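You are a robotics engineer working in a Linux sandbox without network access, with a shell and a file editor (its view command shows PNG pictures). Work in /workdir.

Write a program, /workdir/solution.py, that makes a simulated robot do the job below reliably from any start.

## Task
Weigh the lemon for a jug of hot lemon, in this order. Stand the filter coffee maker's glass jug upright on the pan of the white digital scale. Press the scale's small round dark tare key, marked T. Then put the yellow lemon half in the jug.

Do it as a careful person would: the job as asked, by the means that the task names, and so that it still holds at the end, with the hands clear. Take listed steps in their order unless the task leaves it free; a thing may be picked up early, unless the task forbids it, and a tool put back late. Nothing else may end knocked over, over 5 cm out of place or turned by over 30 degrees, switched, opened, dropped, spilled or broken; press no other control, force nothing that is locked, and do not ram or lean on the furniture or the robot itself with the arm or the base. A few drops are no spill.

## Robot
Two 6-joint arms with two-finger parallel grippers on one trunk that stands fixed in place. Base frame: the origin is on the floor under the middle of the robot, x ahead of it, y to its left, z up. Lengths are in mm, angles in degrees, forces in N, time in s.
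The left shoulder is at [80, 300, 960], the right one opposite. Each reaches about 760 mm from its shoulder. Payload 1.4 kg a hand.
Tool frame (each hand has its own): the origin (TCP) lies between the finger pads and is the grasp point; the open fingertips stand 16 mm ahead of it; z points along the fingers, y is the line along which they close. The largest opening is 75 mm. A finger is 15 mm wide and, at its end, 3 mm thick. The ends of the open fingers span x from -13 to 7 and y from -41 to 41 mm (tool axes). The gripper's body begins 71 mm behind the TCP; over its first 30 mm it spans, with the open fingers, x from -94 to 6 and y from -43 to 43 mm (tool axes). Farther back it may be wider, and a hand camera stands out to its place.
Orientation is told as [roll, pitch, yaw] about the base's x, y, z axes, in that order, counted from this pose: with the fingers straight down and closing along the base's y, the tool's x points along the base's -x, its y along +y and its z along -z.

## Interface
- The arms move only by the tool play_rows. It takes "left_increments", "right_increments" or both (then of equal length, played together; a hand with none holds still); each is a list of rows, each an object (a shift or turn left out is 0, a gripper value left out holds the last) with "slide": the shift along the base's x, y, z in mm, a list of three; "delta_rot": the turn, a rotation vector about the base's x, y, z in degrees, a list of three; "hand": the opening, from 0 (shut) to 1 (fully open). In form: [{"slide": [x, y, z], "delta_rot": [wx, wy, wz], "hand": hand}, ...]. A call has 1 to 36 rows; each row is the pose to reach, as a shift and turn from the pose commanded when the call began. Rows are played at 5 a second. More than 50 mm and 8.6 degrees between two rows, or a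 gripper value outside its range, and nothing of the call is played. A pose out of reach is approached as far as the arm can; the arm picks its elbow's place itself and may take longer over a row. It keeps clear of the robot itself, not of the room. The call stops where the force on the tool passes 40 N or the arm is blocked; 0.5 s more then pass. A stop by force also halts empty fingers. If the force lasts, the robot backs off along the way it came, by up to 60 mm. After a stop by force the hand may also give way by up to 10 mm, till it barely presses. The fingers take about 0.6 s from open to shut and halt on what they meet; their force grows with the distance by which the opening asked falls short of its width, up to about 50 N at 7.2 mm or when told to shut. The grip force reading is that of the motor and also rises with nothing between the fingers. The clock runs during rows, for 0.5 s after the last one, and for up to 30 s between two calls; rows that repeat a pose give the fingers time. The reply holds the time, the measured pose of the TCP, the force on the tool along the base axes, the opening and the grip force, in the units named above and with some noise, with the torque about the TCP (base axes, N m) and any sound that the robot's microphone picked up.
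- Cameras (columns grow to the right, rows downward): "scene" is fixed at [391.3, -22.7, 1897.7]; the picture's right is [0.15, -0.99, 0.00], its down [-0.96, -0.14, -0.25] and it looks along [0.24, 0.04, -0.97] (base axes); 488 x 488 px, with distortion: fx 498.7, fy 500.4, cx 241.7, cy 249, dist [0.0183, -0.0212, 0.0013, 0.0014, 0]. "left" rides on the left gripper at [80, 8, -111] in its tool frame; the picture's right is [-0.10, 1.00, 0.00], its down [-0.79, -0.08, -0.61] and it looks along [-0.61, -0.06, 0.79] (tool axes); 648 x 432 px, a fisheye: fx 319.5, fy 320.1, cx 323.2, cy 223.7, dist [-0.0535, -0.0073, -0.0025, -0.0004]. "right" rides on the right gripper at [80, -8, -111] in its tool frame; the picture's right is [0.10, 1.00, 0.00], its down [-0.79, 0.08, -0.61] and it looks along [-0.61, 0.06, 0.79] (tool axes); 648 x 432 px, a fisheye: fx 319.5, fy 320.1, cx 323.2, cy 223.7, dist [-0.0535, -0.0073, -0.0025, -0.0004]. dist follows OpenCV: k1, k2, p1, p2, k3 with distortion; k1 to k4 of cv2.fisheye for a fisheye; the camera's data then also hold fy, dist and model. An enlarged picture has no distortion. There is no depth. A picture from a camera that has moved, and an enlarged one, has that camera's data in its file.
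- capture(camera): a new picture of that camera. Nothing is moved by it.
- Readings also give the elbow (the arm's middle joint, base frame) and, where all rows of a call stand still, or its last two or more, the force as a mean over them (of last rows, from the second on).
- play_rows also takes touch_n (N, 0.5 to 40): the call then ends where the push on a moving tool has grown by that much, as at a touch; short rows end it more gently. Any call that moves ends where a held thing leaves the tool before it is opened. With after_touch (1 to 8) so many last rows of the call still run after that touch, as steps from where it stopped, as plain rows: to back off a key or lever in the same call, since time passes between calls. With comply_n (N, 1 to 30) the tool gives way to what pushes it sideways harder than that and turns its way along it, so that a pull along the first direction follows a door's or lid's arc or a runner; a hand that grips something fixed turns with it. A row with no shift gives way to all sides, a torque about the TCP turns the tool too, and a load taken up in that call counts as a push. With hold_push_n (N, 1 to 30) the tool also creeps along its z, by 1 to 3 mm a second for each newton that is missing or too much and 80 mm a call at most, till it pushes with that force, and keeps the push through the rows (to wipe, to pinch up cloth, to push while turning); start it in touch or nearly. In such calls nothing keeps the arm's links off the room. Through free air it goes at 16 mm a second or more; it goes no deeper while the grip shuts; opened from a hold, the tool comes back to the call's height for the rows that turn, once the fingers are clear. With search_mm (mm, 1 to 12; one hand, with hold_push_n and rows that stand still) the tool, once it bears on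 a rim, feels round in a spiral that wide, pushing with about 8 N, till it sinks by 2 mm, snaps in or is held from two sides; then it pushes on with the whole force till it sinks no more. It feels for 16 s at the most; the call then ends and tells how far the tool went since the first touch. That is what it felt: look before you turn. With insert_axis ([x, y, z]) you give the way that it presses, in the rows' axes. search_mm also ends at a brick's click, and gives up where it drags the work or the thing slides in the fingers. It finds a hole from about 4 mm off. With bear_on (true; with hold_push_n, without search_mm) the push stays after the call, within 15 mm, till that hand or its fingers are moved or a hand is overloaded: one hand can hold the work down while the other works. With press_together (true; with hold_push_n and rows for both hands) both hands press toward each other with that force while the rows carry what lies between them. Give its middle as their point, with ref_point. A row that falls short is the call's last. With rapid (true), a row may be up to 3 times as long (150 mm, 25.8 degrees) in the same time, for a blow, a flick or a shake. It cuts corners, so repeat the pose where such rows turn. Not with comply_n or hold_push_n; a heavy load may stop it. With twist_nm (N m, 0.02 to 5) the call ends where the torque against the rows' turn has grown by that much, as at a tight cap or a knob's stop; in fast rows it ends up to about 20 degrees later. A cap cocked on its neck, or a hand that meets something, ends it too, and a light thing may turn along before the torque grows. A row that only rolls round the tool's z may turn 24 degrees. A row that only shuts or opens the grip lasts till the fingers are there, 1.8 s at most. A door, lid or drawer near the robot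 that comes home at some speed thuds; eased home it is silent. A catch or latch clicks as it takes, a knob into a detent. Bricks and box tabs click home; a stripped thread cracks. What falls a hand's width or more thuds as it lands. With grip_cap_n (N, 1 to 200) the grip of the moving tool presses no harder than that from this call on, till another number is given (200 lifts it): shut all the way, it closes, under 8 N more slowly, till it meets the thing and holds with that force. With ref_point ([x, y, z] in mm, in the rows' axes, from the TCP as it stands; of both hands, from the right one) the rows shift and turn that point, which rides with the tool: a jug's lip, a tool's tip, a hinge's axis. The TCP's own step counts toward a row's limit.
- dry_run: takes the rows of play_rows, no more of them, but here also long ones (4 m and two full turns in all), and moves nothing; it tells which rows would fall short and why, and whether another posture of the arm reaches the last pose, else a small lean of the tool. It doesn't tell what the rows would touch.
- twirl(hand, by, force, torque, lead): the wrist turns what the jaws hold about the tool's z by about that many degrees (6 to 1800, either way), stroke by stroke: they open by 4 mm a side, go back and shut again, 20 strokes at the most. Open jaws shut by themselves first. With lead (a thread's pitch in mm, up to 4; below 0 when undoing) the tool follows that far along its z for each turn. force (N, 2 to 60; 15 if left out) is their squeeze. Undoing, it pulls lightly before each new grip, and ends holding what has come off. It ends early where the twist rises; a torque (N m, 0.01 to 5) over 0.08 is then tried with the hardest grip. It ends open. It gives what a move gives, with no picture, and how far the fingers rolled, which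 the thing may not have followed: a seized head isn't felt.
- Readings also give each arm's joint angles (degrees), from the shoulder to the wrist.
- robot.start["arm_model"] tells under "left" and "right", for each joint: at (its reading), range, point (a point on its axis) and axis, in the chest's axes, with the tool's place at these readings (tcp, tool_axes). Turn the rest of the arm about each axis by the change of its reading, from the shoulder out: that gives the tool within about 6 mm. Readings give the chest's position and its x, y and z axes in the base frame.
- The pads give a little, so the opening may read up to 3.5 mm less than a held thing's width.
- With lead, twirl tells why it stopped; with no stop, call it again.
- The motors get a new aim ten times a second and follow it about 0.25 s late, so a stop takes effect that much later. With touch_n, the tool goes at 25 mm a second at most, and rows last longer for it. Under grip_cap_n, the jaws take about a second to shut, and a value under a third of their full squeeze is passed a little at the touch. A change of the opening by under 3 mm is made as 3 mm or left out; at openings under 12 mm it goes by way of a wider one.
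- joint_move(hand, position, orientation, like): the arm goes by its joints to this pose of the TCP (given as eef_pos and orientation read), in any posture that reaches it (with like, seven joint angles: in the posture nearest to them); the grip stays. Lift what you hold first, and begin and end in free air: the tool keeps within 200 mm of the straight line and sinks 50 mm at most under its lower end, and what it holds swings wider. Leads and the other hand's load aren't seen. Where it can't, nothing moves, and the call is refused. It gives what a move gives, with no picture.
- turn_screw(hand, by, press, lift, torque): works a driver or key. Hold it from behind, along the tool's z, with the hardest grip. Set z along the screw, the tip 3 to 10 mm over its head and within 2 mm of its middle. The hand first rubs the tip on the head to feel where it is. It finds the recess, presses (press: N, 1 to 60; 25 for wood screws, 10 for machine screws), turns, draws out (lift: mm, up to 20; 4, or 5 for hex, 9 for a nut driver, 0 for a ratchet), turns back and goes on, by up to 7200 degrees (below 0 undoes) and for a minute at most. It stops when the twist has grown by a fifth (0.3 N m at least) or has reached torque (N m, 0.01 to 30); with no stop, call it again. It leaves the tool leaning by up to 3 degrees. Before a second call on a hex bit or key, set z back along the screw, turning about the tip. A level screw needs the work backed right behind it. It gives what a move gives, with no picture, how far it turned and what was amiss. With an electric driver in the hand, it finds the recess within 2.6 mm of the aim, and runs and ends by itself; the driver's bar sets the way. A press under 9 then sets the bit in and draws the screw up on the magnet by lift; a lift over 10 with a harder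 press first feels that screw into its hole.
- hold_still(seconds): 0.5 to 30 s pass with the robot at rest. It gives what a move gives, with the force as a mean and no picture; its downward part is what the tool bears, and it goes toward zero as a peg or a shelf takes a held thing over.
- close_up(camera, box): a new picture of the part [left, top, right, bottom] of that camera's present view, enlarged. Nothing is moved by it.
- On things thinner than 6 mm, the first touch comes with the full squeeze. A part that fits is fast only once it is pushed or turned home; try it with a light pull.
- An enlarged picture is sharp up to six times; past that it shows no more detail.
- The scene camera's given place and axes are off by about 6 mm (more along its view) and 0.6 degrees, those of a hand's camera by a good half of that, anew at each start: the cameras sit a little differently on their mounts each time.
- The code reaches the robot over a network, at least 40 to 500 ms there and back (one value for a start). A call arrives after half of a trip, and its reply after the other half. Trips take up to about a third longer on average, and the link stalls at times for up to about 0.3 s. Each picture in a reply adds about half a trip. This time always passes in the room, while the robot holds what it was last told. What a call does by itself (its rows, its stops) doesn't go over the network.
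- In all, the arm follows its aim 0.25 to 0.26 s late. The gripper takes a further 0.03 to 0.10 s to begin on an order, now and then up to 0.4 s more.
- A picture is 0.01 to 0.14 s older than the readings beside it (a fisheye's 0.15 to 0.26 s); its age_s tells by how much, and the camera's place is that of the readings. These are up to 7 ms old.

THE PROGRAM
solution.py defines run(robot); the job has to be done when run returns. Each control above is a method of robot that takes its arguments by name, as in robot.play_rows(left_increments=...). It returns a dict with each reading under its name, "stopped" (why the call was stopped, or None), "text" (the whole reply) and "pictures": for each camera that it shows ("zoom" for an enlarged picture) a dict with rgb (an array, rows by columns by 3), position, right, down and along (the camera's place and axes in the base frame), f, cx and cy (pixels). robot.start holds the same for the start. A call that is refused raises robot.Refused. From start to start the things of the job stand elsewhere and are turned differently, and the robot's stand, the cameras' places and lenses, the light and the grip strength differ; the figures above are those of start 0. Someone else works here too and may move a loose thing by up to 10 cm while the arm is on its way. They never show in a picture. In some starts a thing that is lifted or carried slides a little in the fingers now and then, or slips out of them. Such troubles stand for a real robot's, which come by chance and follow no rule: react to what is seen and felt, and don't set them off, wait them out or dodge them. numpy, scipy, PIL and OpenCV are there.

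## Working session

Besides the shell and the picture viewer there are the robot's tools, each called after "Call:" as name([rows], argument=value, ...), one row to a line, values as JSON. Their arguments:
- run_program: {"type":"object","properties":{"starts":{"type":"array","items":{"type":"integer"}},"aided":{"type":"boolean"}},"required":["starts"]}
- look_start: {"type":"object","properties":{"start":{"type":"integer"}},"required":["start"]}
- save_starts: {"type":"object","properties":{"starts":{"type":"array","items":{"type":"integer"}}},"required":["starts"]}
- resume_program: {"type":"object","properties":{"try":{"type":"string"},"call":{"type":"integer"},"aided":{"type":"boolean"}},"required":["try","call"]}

Start 0 reads:
clock: 0.0
left_eef_pos: [398.6, 300.3, 886.5]
left_orientation: [-0.4, -0.4, -0.1]
left_wrist_force: [-0.5, -0.3, -1.4]
left_wrist_torque: [0.01, -0.01, 0.02]
left_grip_width: 74.9
left_grip_force: 0.0
left_joint angles: [-0.2, 26.6, 0.0, 93.0, 59.9, 89.6, -0.3]
left_elbow: [197.9, 299.8, 1196.1]
right_eef_pos: [397.7, -299.8, 885.4]
right_orientation: [-0.4, -0.3, 0.6]
right_wrist_force: [-0.1, 0.6, 0.3]
right_wrist_torque: [-0.04, -0.02, -0.02]
right_grip_width: 74.9
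right_grip_force: 0.0
right_joint angles: [0.3, 26.6, 0.0, 93.3, 59.8, 90.4, -0.3]
right_elbow: [198.0, -299.0, 1196.0]
chest position: [-0.0, -0.0, 960.1]
chest axes: [[1.0, 0.0, 0.0], [0.0, 1.0, 0.0], [0.0, 0.0, 1.0]]
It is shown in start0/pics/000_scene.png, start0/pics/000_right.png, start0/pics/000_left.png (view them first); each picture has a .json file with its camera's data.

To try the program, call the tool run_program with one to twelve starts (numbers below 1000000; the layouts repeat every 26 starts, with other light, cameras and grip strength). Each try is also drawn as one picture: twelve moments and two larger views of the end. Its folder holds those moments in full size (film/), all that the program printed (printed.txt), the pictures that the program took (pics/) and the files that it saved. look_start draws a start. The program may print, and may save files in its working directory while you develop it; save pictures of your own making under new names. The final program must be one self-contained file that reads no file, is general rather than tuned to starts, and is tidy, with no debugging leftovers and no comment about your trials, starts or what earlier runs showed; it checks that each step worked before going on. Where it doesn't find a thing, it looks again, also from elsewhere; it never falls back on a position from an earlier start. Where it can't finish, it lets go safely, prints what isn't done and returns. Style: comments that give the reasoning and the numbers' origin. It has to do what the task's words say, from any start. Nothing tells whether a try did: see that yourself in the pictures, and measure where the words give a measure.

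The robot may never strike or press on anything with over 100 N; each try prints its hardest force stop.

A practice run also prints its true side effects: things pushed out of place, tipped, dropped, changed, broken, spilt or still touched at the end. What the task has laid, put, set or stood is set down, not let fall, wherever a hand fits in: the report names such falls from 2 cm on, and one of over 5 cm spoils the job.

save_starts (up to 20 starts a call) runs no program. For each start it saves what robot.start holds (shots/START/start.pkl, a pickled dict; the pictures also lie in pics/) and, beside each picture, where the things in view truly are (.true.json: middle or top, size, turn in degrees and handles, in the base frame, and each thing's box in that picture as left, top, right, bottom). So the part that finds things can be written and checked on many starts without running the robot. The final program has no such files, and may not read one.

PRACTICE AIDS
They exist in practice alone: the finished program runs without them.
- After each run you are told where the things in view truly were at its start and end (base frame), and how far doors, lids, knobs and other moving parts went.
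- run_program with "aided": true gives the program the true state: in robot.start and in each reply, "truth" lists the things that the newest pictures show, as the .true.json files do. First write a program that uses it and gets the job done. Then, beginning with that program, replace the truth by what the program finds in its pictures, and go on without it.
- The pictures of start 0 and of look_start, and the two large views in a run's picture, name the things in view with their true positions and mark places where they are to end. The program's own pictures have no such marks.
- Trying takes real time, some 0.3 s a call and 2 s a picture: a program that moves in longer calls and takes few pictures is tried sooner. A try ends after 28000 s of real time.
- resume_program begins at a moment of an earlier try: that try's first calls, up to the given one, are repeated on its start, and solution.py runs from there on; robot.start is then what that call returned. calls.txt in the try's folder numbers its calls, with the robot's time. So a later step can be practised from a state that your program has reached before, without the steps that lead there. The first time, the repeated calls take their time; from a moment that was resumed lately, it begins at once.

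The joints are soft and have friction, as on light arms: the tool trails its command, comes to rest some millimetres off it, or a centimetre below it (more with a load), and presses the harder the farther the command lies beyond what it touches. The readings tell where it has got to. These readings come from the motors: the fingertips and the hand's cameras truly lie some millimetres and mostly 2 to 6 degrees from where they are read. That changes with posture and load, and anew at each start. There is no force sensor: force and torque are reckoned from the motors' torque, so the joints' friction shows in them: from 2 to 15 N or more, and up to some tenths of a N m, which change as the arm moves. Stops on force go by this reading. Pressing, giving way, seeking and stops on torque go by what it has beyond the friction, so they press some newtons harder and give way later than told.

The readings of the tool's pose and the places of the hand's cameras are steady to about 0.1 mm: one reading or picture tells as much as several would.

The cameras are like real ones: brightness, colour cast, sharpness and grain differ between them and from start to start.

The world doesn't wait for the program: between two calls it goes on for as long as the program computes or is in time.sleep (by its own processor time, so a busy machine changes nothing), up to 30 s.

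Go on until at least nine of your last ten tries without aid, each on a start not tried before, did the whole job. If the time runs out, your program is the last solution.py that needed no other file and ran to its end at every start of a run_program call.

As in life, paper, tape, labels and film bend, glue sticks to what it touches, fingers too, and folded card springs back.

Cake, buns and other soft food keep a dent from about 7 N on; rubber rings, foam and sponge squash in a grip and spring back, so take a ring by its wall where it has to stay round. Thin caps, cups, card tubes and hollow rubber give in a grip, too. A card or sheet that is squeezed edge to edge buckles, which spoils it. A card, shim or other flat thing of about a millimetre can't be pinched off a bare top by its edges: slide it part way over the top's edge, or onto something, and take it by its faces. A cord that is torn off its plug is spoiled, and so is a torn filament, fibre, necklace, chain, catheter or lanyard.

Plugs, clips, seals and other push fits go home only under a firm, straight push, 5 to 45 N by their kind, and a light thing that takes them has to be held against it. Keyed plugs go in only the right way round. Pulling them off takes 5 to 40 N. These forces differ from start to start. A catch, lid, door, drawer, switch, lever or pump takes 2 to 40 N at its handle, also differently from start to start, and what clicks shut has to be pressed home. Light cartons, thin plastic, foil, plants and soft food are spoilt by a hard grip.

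```bash
cd /workdir; ls -laR . | head -50; cat start0/pics/*.json; nproc; free -g; python3 -c "import cv2, scipy, numpy; print(cv2.__version__, scipy.__version__, numpy.__version__)"; pip list 2>/dev/null
```

```text
.:
total 16
drwxr-xr-x  4 agent agent 4096 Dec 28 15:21 .
drwxr-xr-x 22 root  root  4096 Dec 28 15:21 ..
drwxr-xr-x  2 agent agent 4096 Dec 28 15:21 pics
drwxr-xr-x  3 agent agent 4096 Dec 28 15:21 start0

./pics:
total 8
drwxr-xr-x 2 agent agent 4096 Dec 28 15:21 .
drwxr-xr-x 4 agent agent 4096 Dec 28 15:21 ..

./start0:
total 12
drwxr-xr-x 3 agent agent 4096 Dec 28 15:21 .
drwxr-xr-x 4 agent agent 4096 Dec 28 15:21 ..
drwxr-xr-x 2 agent agent 4096 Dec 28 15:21 pics

./start0/pics:
total 1148
drwxr-xr-x 2 agent agent   4096 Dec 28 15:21 .
drwxr-xr-x 3 agent agent   4096 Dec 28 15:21 ..
-rw-r--r-- 1 agent agent    275 Jan  1  1970 000_left.json
-rw-r--r-- 1 agent agent 408776 Jan  1  1970 000_left.png
-rw-r--r-- 1 agent agent    276 Jan  1  1970 000_right.json
-rw-r--r-- 1 agent agent 365395 Jan  1  1970 000_right.png
-rw-r--r-- 1 agent agent    274 Jan  1  1970 000_scene.json
-rw-r--r-- 1 agent agent 376267 Jan  1  1970 000_scene.png
{"position": [317.2, 309.9, 996.0], "right": [0.0984, 0.9951, -0.0058], "down": [0.7827, -0.0738, 0.618], "along": [0.6146, -0.0653, -0.7862], "f": 319.5, "cx": 323.2, "cy": 223.7, "fy": 320.1, "dist": [-0.0535, -0.0073, -0.0025, -0.0004], "model": "fisheye", "age_s": 0.244}{"position": [317.2, -306.6, 997.2], "right": [-0.1086, 0.9941, -0.0068], "down": [0.7836, 0.0898, 0.6147], "along": [0.6117, 0.0614, -0.7887], "f": 319.5, "cx": 323.2, "cy": 223.7, "fy": 320.1, "dist": [-0.0535, -0.0073, -0.0025, -0.0004], "model": "fisheye", "age_s": 0.186}{"position": [391.3, -22.7, 1897.7], "right": [0.1458, -0.9893, 0.0], "down": [-0.9591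, -0.1414, -0.2453], "along": [0.2427, 0.0358, -0.9695], "f": 498.7, "cx": 241.7, "cy": 249.0, "fy": 500.4, "dist": [0.0183, -0.0212, 0.0013, 0.0014, 0], "model": "radial", "age_s": 0.121}2
               total        used        free      shared  buff/cache   available
Mem:               3           0           3           0           0           3
Swap:              0           0           0
4.12.0 1.16.1 2.3.5
```

View /workdir/start0/pics/000_scene.png

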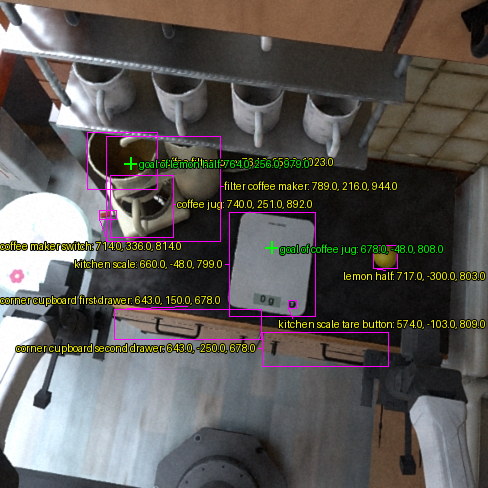

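View /workdir/start0/pics/000_right.png

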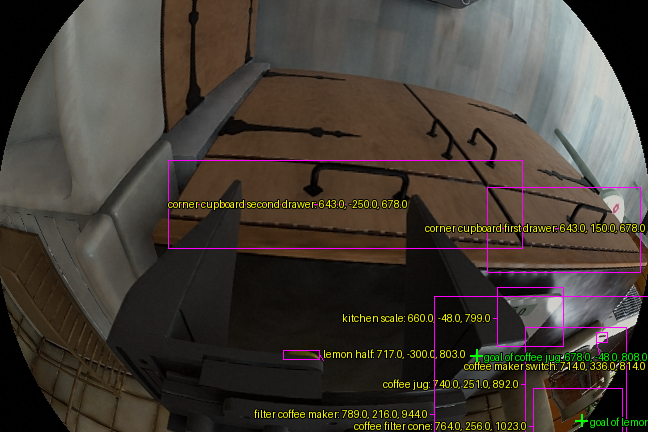

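View /workdir/start0/pics/000_left.png

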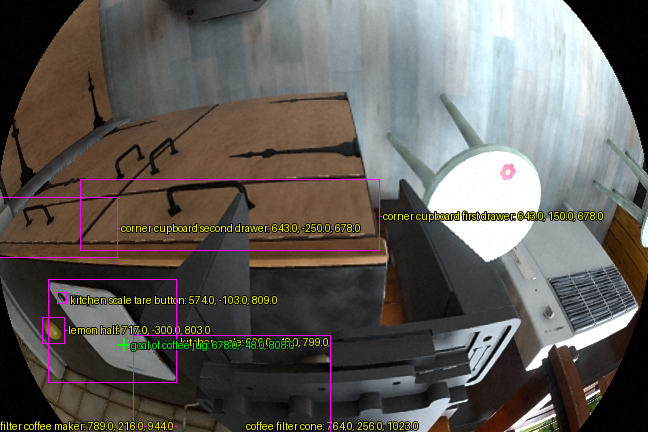

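Call:
save_starts(starts=[0,1,2,3,4,5,6,7,8,9,10,11,12,13,14,15,16,17,18,19])

```text
shots/0: start.pkl, pics/000_scene.true.json, pics/000_right.true.json, pics/000_left.true.json
shots/1: start.pkl, pics/000_scene.true.json, pics/000_right.true.json, pics/000_left.true.json
shots/2: start.pkl, pics/000_scene.true.json, pics/000_right.true.json, pics/000_left.true.json
shots/3: start.pkl, pics/000_scene.true.json, pics/000_right.true.json, pics/000_left.true.json
shots/4: start.pkl, pics/000_scene.true.json, pics/000_right.true.json, pics/000_left.true.json
shots/5: start.pkl, pics/000_scene.true.json, pics/000_right.true.json, pics/000_left.true.json
shots/6: start.pkl, pics/000_scene.true.json, pics/000_right.true.json, pics/000_left.true.json
shots/7: start.pkl, pics/000_scene.true.json, pics/000_right.true.json, pics/000_left.true.json
shots/8: start.pkl, pics/000_scene.true.json, pics/000_right.true.json, pics/000_left.true.json
shots/9: start.pkl, pics/000_scene.true.json, pics/000_right.true.json, pics/000_left.true.json
shots/10: start.pkl, pics/000_scene.true.json, pics/000_right.true.json, pics/000_left.true.json
shots/11: start.pkl, pics/000_scene.true.json, pics/000_right.true.json, pics/000_left.true.json
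shots/12: start.pkl, pics/000_scene.true.json, pics/000_right.true.json, pics/000_left.true.json
shots/13: start.pkl, pics/000_scene.true.json, pics/000_right.true.json, pics/000_left.true.json
shots/14: start.pkl, pics/000_scene.true.json, pics/000_right.true.json, pics/000_left.true.json
shots/15: start.pkl, pics/000_scene.true.json, pics/000_right.true.json, pics/000_left.true.json
shots/16: start.pkl, pics/000_scene.true.json, pics/000_right.true.json, pics/000_left.true.json
shots/17: start.pkl, pics/000_scene.true.json, pics/000_right.true.json, pics/000_left.true.json
shots/18: start.pkl, pics/000_scene.true.json, pics/000_right.true.json, pics/000_left.true.json
shots/19: start.pkl, pics/000_scene.true.json, pics/000_right.true.json, pics/000_left.true.json
```

Call:
look_start(start=1)

```text
clock: 0.0
left_eef_pos: [398.6, 299.9, 885.4]
left_orientation: [-0.6, -0.4, 0.0]
left_wrist_force: [-0.4, -0.3, -0.6]
left_wrist_torque: [-0.05, -0.04, 0.02]
left_grip_width: 75.0
left_grip_force: 0.1
left_joint angles: [-0.3, 26.7, 0.0, 93.1, 59.8, 89.4, -0.3]
left_elbow: [199.0, 301.0, 1195.9]
right_eef_pos: [398.6, -303.0, 884.4]
right_orientation: [-0.4, -0.4, 0.0]
right_wrist_force: [0.2, -0.3, 0.3]
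right_wrist_torque: [0.02, 0.02, -0.02]
right_grip_width: 75.0
right_grip_force: 0.0
right_joint angles: [-0.3, 26.7, 0.0, 93.3, 59.6, 90.4, -0.3]
right_elbow: [199.0, -301.1, 1196.0]
chest position: [-0.0, 0.0, 959.9]
chest axes: [[1.0, 0.0, 0.0], [0.0, 1.0, 0.0], [0.0, 0.0, 1.0]]
pictures: runs/002_start1/pics/000_scene.png, runs/002_start1/pics/000_right.png, runs/002_start1/pics/000_left.png
```

Call:
save_starts(starts=[20,21,22,23,24,25,26,27,28,29,30,31,32,33,34,35,36,37,38,39])

```text
shots/20: start.pkl, pics/000_scene.true.json, pics/000_right.true.json, pics/000_left.true.json
shots/21: start.pkl, pics/000_scene.true.json, pics/000_right.true.json, pics/000_left.true.json
shots/22: start.pkl, pics/000_scene.true.json, pics/000_right.true.json, pics/000_left.true.json
shots/23: start.pkl, pics/000_scene.true.json, pics/000_right.true.json, pics/000_left.true.json
shots/24: start.pkl, pics/000_scene.true.json, pics/000_right.true.json, pics/000_left.true.json
shots/25: start.pkl, pics/000_scene.true.json, pics/000_right.true.json, pics/000_left.true.json
shots/26: start.pkl, pics/000_scene.true.json, pics/000_right.true.json, pics/000_left.true.json
shots/27: start.pkl, pics/000_scene.true.json, pics/000_right.true.json, pics/000_left.true.json
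shots/28: start.pkl, pics/000_scene.true.json, pics/000_right.true.json, pics/000_left.true.json
shots/29: start.pkl, pics/000_scene.true.json, pics/000_right.true.json, pics/000_left.true.json
shots/30: start.pkl, pics/000_scene.true.json, pics/000_right.true.json, pics/000_left.true.json
shots/31: start.pkl, pics/000_scene.true.json, pics/000_right.true.json, pics/000_left.true.json
shots/32: start.pkl, pics/000_scene.true.json, pics/000_right.true.json, pics/000_left.true.json
shots/33: start.pkl, pics/000_scene.true.json, pics/000_right.true.json, pics/000_left.true.json
shots/34: start.pkl, pics/000_scene.true.json, pics/000_right.true.json, pics/000_left.true.json
shots/35: start.pkl, pics/000_scene.true.json, pics/000_right.true.json, pics/000_left.true.json
shots/36: start.pkl, pics/000_scene.true.json, pics/000_right.true.json, pics/000_left.true.json
shots/37: start.pkl, pics/000_scene.true.json, pics/000_right.true.json, pics/000_left.true.json
shots/38: start.pkl, pics/000_scene.true.json, pics/000_right.true.json, pics/000_left.true.json
shots/39: start.pkl, pics/000_scene.true.json, pics/000_right.true.json, pics/000_left.true.json
```

```bash
cd /workdir; ls -R shots/0; cat shots/0/pics/000_scene.true.json; python3 -c "
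import pickle
s=pickle.load(open('shots/0/start.pkl','rb'))
for k,v in s.items():
    if k=='pictures':
        for c,p in v.items():
            print(c,{a:(b if a!='rgb' else b.shape) for a,b in p.items()})
    else: print(k,':',v)
"
```

```text
shots/0:
pics
start.pkl

shots/0/pics:
000_left.json
000_left.png
000_left.true.json
000_right.json
000_right.png
000_right.true.json
000_scene.json
000_scene.png
000_scene.true.json
{"time_s": 0.0, "things": [{"name": "coffee jug", "centre": [740.0, 251.0, 892.0], "size": [177.0, 122.0, 128.0], "yaw": -168.0, "tilt": 0, "foot_top_z": [828.0, 956.0], "handles": [[663.0, 235.0, 903.0]], "box": [110, 175, 173, 237]}, {"name": "kitchen scale pan", "top": [678.0, -48.0, 808.0], "size": [146.0, 140.0], "yaw": -90.0}, {"name": "kitchen scale tare button", "centre": [574.0, -103.0, 809.0], "handles": [[574.0, -103.0, 811.0]], "moves": "slides", "axis": [0.0, 0.0, -1.0], "now": -0.0, "shut_open": [0.0, 2.0], "box": [288, 300, 296, 308]}, {"name": "lemon half", "centre": [717.0, -300.0, 803.0], "size": [53.0, 53.0, 26.0], "yaw": 47.0, "tilt": 0, "foot_top_z": [790.0, 816.0], "box": [373, 245, 397, 268]}, {"name": "corner cupboard second drawer", "centre": [643.0, -250.0, 678.0], "handles": [[479.0, -250.0, 694.0]], "moves": "slides", "axis": [-1.0, 0.0, 0.0], "now": 0.0, "shut_open": [0.0, 266.0], "box": [262, 332, 388, 366]}, {"name": "coffee maker switch", "centre": [714.0, 336.0, 814.0], "handles": [[707.0, 348.0, 820.0]], "moves": "turns", "axis": [-0.85, -0.53, 0.0], "pivot": [718.0, 329.0, 810.0], "now": 0.0, "shut_open": [0.0, 50.0], "box": [99, 210, 116, 219]}, {"name": "corner cupboard first drawer", "centre": [643.0, 150.0, 678.0], "handles": [[479.0, 150.0, 694.0]], "moves": "slides", "axis": [-1.0, 0.0, 0.0], "now": 0.0, "shut_open":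 [0.0, 266.0], "box": [114, 309, 261, 339]}, {"name": "kitchen scale", "centre": [660.0, -48.0, 799.0], "size": [170.0, 220.0, 18.0], "yaw": -90.0, "tilt": 0, "foot_top_z": [790.0, 808.0], "box": [229, 212, 315, 316]}, {"name": "coffee filter cone", "centre": [764.0, 256.0, 1023.0], "size": [126.0, 120.0, 93.0], "yaw": -148.0, "tilt": 0, "foot_top_z": [976.0, 1069.0], "box": [87, 132, 157, 189]}, {"name": "filter coffee maker", "centre": [789.0, 216.0, 944.0], "size": [150.0, 255.0, 308.0], "yaw": -148.0, "tilt": 0, "foot_top_z": [790.0, 1098.0], "box": [106, 136, 220, 241]}]}stopped : None
text : clock: 0.0
left_eef_pos: [398.6, 300.3, 886.5]
left_orientation: [-0.4, -0.4, -0.1]
left_wrist_force: [-0.5, -0.3, -1.4]
left_wrist_torque: [0.01, -0.01, 0.02]
left_grip_width: 74.9
left_grip_force: 0.0
left_joint angles: [-0.2, 26.6, 0.0, 93.0, 59.9, 89.6, -0.3]
left_elbow: [197.9, 299.8, 1196.1]
right_eef_pos: [397.7, -299.8, 885.4]
right_orientation: [-0.4, -0.3, 0.6]
right_wrist_force: [-0.1, 0.6, 0.3]
right_wrist_torque: [-0.04, -0.02, -0.02]
right_grip_width: 74.9
right_grip_force: 0.0
right_joint angles: [0.3, 26.6, 0.0, 93.3, 59.8, 90.4, -0.3]
right_elbow: [198.0, -299.0, 1196.0]
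chest position: [-0.0, -0.0, 960.1]
chest axes: [[1.0, 0.0, 0.0], [0.0, 1.0, 0.0], [0.0, 0.0, 1.0]]
clock : 0.0
left_eef_pos : [398.6, 300.3, 886.5]
left_orientation : [-0.4, -0.4, -0.1]
left_wrist_force : [-0.5, -0.3, -1.4]
left_wrist_torque : [0.01, -0.01, 0.02]
left_grip_width : 74.9
left_grip_force : 0.0
left_joint angles : [-0.2, 26.6, 0.0, 93.0, 59.9, 89.6, -0.3]
left_elbow : [197.9, 299.8, 1196.1]
right_eef_pos : [397.7, -299.8, 885.4]
right_orientation : [-0.4, -0.3, 0.6]
right_wrist_force : [-0.1, 0.6, 0.3]
right_wrist_torque : [-0.04, -0.02, -0.02]
right_grip_width : 74.9
right_grip_force : 0.0
right_joint angles : [0.3, 26.6, 0.0, 93.3, 59.8, 90.4, -0.3]
right_elbow : [198.0, -299.0, 1196.0]
chest position : [-0.0, -0.0, 960.1]
chest axes : [[1.0, 0.0, 0.0], [0.0, 1.0, 0.0], [0.0, 0.0, 1.0]]
scene {'position': array([ 391.3,  -22.7, 1897.7]), 'right': array([ 0.1458, -0.9893,  0.    ]), 'down': array([-0.9591, -0.1414, -0.2453]), 'along': array([ 0.2427,  0.0358, -0.9695]), 'f': 498.7, 'cx': 241.7, 'cy': 249.0, 'fy': 500.4, 'dist': array([ 0.0183, -0.0212,  0.0013,  0.0014,  0.    ]), 'model': 'radial', 'age_s': 0.121, 'rgb': (488, 488, 3)}
right {'position': array([ 317.2, -306.6,  997.2]), 'right': array([-0.1086,  0.9941, -0.0068]), 'down': array([0.7836, 0.0898, 0.6147]), 'along': array([ 0.6117,  0.0614, -0.7887]), 'f': 319.5, 'cx': 323.2, 'cy': 223.7, 'fy': 320.1, 'dist': array([-0.0535, -0.0073, -0.0025, -0.0004]), 'model': 'fisheye', 'age_s': 0.186, 'rgb': (432, 648, 3)}
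left {'position': array([317.2, 309.9, 996. ]), 'right': array([ 0.0984,  0.9951, -0.0058]), 'down': array([ 0.7827, -0.0738,  0.618 ]), 'along': array([ 0.6146, -0.0653, -0.7862]), 'f': 319.5, 'cx': 323.2, 'cy': 223.7, 'fy': 320.1, 'dist': array([-0.0535, -0.0073, -0.0025, -0.0004]), 'model': 'fisheye', 'age_s': 0.244, 'rgb': (432, 648, 3)}
arm_model : {'left': {'at': [-0.22, 26.59, 0.0, 93.05, 59.92, 89.59, -0.32], 'range': [[-148.0, 173.0], [-88.0, 118.0], [0.0, 0.0], [2.0, 175.0], [-88.0, 88.0], [2.0, 178.0], [-118.0, 118.0]], 'point': [[60.0, 300.0, -40.9], [80.0, 300.1, 0.0], [80.0, 300.1, 0.0], [198.2, 300.5, 236.1], [440.8, 301.4, 167.1], [480.9, 301.6, 93.4], [441.6, 301.2, 57.8]], 'axis': [[0.0, 0.0, -1.0], [-0.0038, 1.0, 0.0], [0.0, 0.0, 0.0], [-0.0038, 1.0, 0.0], [-0.0038, 1.0, 0.0], [1.0, 0.0038, 0.0077], [-0.0077, 0.0072, 0.9999]], 'slides': [False, False, False, False, False, False, False], 'tcp': [398.6, 300.3, -73.6], 'tool_axes': [[-1.0, 0.0018, -0.0078], [0.0018, 1.0, -0.0072], [0.0077, -0.0072, -0.9999]]}, 'right': {'at': [0.27, 26.63, 0.0, 93.26, 59.84, 90.39, -0.31], 'range': [[-148.0, 173.0], [-88.0, 118.0], [0.0, 0.0], [2.0, 175.0], [-88.0, 88.0], [2.0, 178.0], [-118.0, 118.0]], 'point': [[60.0, -300.0, -40.9], [80.0, -299.9, 0.0], [80.0, -299.9, 0.0], [198.3, -299.3, 236.0], [440.6, -298.2, 165.9], [480.5, -298.0, 92.1], [441.2, -298.5, 56.6]], 'axis': [[0.0, 0.0, 1.0], [-0.0047, 1.0, 0.0], [0.0, 0.0, 0.0], [-0.0047, 1.0, 0.0], [-0.0047, 1.0, 0.0], [-1.0, -0.0047, -0.0046], [0.0047, -0.0068, -1.0]], 'slides': [False, False, False, False, False, False, False], 'tcp': [397.8, -299.8, -74.6], 'tool_axes': [[-0.9999, -0.01, -0.0046], [-0.01, 0.9999, -0.0068], [0.0047, -0.0068, -1.0]]}}
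```

```bash
cd /workdir; mkdir -p dev; cat > dev/ov.py <<'E'
import json,pickle,cv2,numpy as np
for s in range(40):
    t=json.load(open(f'shots/{s}/pics/000_scene.true.json'))['things']
    d={x['name']:x for x in t}
    j=json.load(open(f'shots/{s}/pics/000_scene.json'))
    def g(n):
        x=d.get(n)
        if not x: return None
        return [int(v) for v in x.get('centre',x.get('top'))], x.get('yaw'), x.get('size') and [int(v) for v in x.get('size')]
    print(s,'jug',g('coffee jug'),'mk',g('filter coffee maker'),'sc',g('kitchen scale'),'lem',g('lemon half'),'cam',j['position'])
ims=[pickle.load(open(f'shots/{s}/start.pkl','rb'))['pictures']['scene']['rgb'] for s in range(40)]
for k in range(0,36,12):
    m=np.vstack([np.hstack(ims[k+r*4:k+r*4+4]) for r in range(3)])
    cv2.imwrite(f'dev/m{k}.png',m[:,:,::-1])
E
python3 dev/ov.py
```

```text
0 jug ([740, 251, 892], -168.0, [177, 122, 128]) mk ([789, 216, 944], -148.0, [150, 255, 308]) sc ([660, -48, 799], -90.0, [170, 220, 18]) lem ([717, -300, 803], 47.0, [53, 53, 26]) cam [391.3, -22.7, 1897.7]
1 jug ([740, 251, 892], -168.0, [177, 122, 128]) mk ([789, 216, 944], -148.0, [150, 255, 308]) sc ([588, -100, 799], -90.0, [170, 220, 18]) lem ([563, -288, 803], -143.0, [53, 53, 26]) cam [260.9, -197.2, 1866.3]
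2 jug ([740, 251, 892], -168.0, [177, 122, 128]) mk ([789, 216, 944], -148.0, [150, 255, 308]) sc ([660, -147, 799], -90.0, [170, 220, 18]) lem ([644, -383, 803], -22.0, [53, 53, 26]) cam [407.6, -307.2, 1893.4]
3 jug ([690, 251, 892], -168.0, [177, 122, 128]) mk ([739, 216, 944], -148.0, [150, 255, 308]) sc ([610, -190, 799], -90.0, [170, 220, 18]) lem ([710, -395, 803], 178.0, [53, 53, 26]) cam [369.8, 8.7, 1936.9]
4 jug ([740, 251, 892], -168.0, [177, 122, 128]) mk ([789, 216, 944], -148.0, [150, 255, 308]) sc ([660, -61, 799], -90.0, [170, 220, 18]) lem ([692, -211, 803], -115.0, [53, 53, 26]) cam [498.6, 74.0, 1899.7]
5 jug ([740, 201, 892], -168.0, [177, 122, 128]) mk ([789, 166, 944], -148.0, [150, 255, 308]) sc ([660, -208, 799], -90.0, [170, 220, 18]) lem ([669, -362, 803], -174.0, [53, 53, 26]) cam [342.1, -202.9, 1862.3]
6 jug ([790, 251, 892], -168.0, [177, 122, 128]) mk None sc ([680, -100, 799], -90.0, [170, 220, 18]) lem ([603, -258, 803], -89.0, [53, 53, 26]) cam [445.0, -275.7, 1845.1]
7 jug ([740, 201, 892], -168.0, [177, 122, 128]) mk ([789, 166, 944], -148.0, [150, 255, 308]) sc ([627, -150, 799], -90.0, [170, 220, 18]) lem ([654, -458, 803], -37.0, [53, 53, 26]) cam [263.3, -201.1, 1903.2]
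8 jug ([690, 251, 892], -168.0, [177, 122, 128]) mk ([739, 216, 944], -148.0, [150, 255, 308]) sc ([660, -100, 799], -90.0, [170, 220, 18]) lem ([548, -249, 803], 99.0, [53, 53, 26]) cam [442.5, 44.2, 1890.2]
9 jug ([740, 251, 892], -168.0, [177, 122, 128]) mk ([789, 216, 944], -148.0, [150, 255, 308]) sc ([660, -169, 799], -90.0, [170, 220, 18]) lem ([672, -377, 803], -52.0, [53, 53, 26]) cam [284.2, -192.8, 1884.7]
10 jug ([740, 251, 892], -168.0, [177, 122, 128]) mk ([789, 216, 944], -148.0, [150, 255, 308]) sc ([660, -156, 799], -90.0, [170, 220, 18]) lem ([694, -329, 803], -130.0, [53, 53, 26]) cam [251.7, -75.7, 1863.8]
11 jug ([740, 251, 892], -168.0, [177, 122, 128]) mk ([789, 216, 944], -148.0, [150, 255, 308]) sc ([599, -100, 799], -90.0, [170, 220, 18]) lem ([626, -358, 803], -74.0, [53, 53, 26]) cam [333.9, -318.0, 1883.7]
12 jug ([690, 251, 892], -168.0, [177, 122, 128]) mk ([739, 216, 944], -148.0, [150, 255, 308]) sc ([610, -42, 799], -90.0, [170, 220, 18]) lem ([711, -194, 803], -110.0, [53, 53, 26]) cam [268.9, 100.3, 1858.7]
13 jug ([740, 251, 892], -168.0, [177, 122, 128]) mk ([789, 216, 944], -148.0, [150, 255, 308]) sc ([660, -129, 799], -90.0, [170, 220, 18]) lem ([643, -416, 803], -110.0, [53, 53, 26]) cam [146.8, -291.4, 2213.7]
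14 jug ([740, 251, 892], -168.0, [177, 122, 128]) mk ([789, 216, 944], -148.0, [150, 255, 308]) sc ([660, -176, 799], -90.0, [170, 220, 18]) lem ([680, -377, 803], 147.0, [53, 53, 26]) cam [218.6, -80.8, 1871.0]
15 jug ([790, 251, 892], -168.0, [177, 122, 128]) mk None sc ([676, -100, 799], -90.0, [170, 220, 18]) lem ([648, -387, 803], -91.0, [53, 53, 26]) cam [362.6, -197.7, 1909.3]
16 jug ([740, 251, 892], -168.0, [177, 122, 128]) mk ([789, 216, 944], -148.0, [150, 255, 308]) sc ([660, -252, 799], -90.0, [170, 220, 18]) lem ([548, -414, 803], 74.0, [53, 53, 26]) cam [443.1, -258.9, 1937.4]
17 jug ([740, 201, 892], -168.0, [177, 122, 128]) mk ([789, 166, 944], -148.0, [150, 255, 308]) sc ([660, -235, 799], -90.0, [170, 220, 18]) lem ([661, -430, 803], -59.0, [53, 53, 26]) cam [501.4, -272.3, 1920.0]
18 jug ([740, 201, 892], -168.0, [177, 122, 128]) mk ([789, 166, 944], -148.0, [150, 255, 308]) sc ([660, -312, 799], -90.0, [170, 220, 18]) lem ([700, -477, 803], 17.0, [53, 53, 26]) cam [493.8, -158.5, 1956.5]
19 jug ([740, 251, 892], -168.0, [177, 122, 128]) mk ([789, 216, 944], -148.0, [150, 255, 308]) sc ([596, -100, 799], -90.0, [170, 220, 18]) lem ([721, -284, 803], 99.0, [53, 53, 26]) cam [389.4, -283.4, 1865.6]
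20 jug ([740, 201, 892], -168.0, [177, 122, 128]) mk ([789, 166, 944], -148.0, [150, 255, 308]) sc ([660, -302, 799], -90.0, [170, 220, 18]) lem ([560, -447, 803], -170.0, [53, 53, 26]) cam [522.1, -332.6, 1911.8]
21 jug ([740, 251, 892], -168.0, [177, 122, 128]) mk ([789, 216, 944], -148.0, [150, 255, 308]) sc ([614, -100, 799], -90.0, [170, 220, 18]) lem ([550, -253, 803], 137.0, [53, 53, 26]) cam [270.1, -60.1, 1865.6]
22 jug ([790, 251, 892], -168.0, [177, 122, 128]) mk None sc ([710, -173, 799], -90.0, [170, 220, 18]) lem ([707, -328, 803], -87.0, [53, 53, 26]) cam [580.4, -90.0, 1920.8]
23 jug ([690, 251, 892], -168.0, [177, 122, 128]) mk ([739, 216, 944], -148.0, [150, 255, 308]) sc ([610, -51, 799], -90.0, [170, 220, 18]) lem ([703, -306, 803], 114.0, [53, 53, 26]) cam [221.4, -61.9, 1861.6]
24 jug ([740, 251, 892], -168.0, [177, 122, 128]) mk ([789, 216, 944], -148.0, [150, 255, 308]) sc ([617, -100, 799], -90.0, [170, 220, 18]) lem ([551, -233, 803], 108.0, [53, 53, 26]) cam [272.5, -160.0, 1849.0]
25 jug ([790, 201, 892], -168.0, [177, 122, 128]) mk None sc ([710, -241, 799], -90.0, [170, 220, 18]) lem ([700, -385, 803], -12.0, [53, 53, 26]) cam [305.9, -159.8, 1876.3]
26 jug ([740, 251, 892], -168.0, [177, 122, 128]) mk ([789, 216, 944], -148.0, [150, 255, 308]) sc ([660, -48, 799], -90.0, [170, 220, 18]) lem ([717, -300, 803], 47.0, [53, 53, 26]) cam [474.4, -81.1, 1908.9]
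27 jug ([740, 251, 892], -168.0, [177, 122, 128]) mk ([789, 216, 944], -148.0, [150, 255, 308]) sc ([588, -100, 799], -90.0, [170, 220, 18]) lem ([563, -288, 803], -143.0, [53, 53, 26]) cam [339.0, 144.0, 2260.9]
28 jug ([740, 251, 892], -168.0, [177, 122, 128]) mk ([789, 216, 944], -148.0, [150, 255, 308]) sc ([660, -147, 799], -90.0, [170, 220, 18]) lem ([644, -383, 803], -22.0, [53, 53, 26]) cam [337.5, -157.7, 1909.0]
29 jug ([690, 251, 892], -168.0, [177, 122, 128]) mk ([739, 216, 944], -148.0, [150, 255, 308]) sc ([610, -190, 799], -90.0, [170, 220, 18]) lem ([710, -395, 803], 178.0, [53, 53, 26]) cam [393.6, -130.8, 1938.7]
30 jug ([740, 251, 892], -168.0, [177, 122, 128]) mk ([789, 216, 944], -148.0, [150, 255, 308]) sc ([660, -61, 799], -90.0, [170, 220, 18]) lem ([692, -211, 803], -115.0, [53, 53, 26]) cam [306.4, -127.8, 1845.4]
31 jug ([740, 201, 892], -168.0, [177, 122, 128]) mk ([789, 166, 944], -148.0, [150, 255, 308]) sc ([660, -208, 799], -90.0, [170, 220, 18]) lem ([669, -362, 803], -174.0, [53, 53, 26]) cam [414.5, -202.8, 1880.5]
32 jug ([790, 251, 892], -168.0, [177, 122, 128]) mk None sc ([680, -100, 799], -90.0, [170, 220, 18]) lem ([603, -258, 803], -89.0, [53, 53, 26]) cam [429.0, -228.2, 1857.3]
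33 jug ([740, 201, 892], -168.0, [177, 122, 128]) mk ([789, 166, 944], -148.0, [150, 255, 308]) sc ([627, -150, 799], -90.0, [170, 220, 18]) lem ([654, -458, 803], -37.0, [53, 53, 26]) cam [289.1, -283.0, 1897.9]
34 jug ([690, 251, 892], -168.0, [177, 122, 128]) mk ([739, 216, 944], -148.0, [150, 255, 308]) sc ([660, -100, 799], -90.0, [170, 220, 18]) lem ([548, -249, 803], 99.0, [53, 53, 26]) cam [468.0, 19.7, 1894.3]
35 jug ([740, 251, 892], -168.0, [177, 122, 128]) mk ([789, 216, 944], -148.0, [150, 255, 308]) sc ([660, -169, 799], -90.0, [170, 220, 18]) lem ([672, -377, 803], -52.0, [53, 53, 26]) cam [334.5, -101.8, 1912.0]
36 jug ([740, 251, 892], -168.0, [177, 122, 128]) mk ([789, 216, 944], -148.0, [150, 255, 308]) sc ([660, -156, 799], -90.0, [170, 220, 18]) lem ([694, -329, 803], -130.0, [53, 53, 26]) cam [308.6, -145.8, 1876.8]
37 jug ([740, 251, 892], -168.0, [177, 122, 128]) mk ([789, 216, 944], -148.0, [150, 255, 308]) sc ([599, -100, 799], -90.0, [170, 220, 18]) lem ([626, -358, 803], -74.0, [53, 53, 26]) cam [405.6, 155.4, 1926.6]
38 jug ([690, 251, 892], -168.0, [177, 122, 128]) mk ([739, 216, 944], -148.0, [150, 255, 308]) sc ([610, -42, 799], -90.0, [170, 220, 18]) lem ([711, -194, 803], -110.0, [53, 53, 26]) cam [250.8, -131.2, 1843.9]
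39 jug ([740, 251, 892], -168.0, [177, 122, 128]) mk ([789, 216, 944], -148.0, [150, 255, 308]) sc ([660, -129, 799], -90.0, [170, 220, 18]) lem ([643, -416, 803], -110.0, [53, 53, 26]) cam [242.6, -81.9, 1898.0]
```

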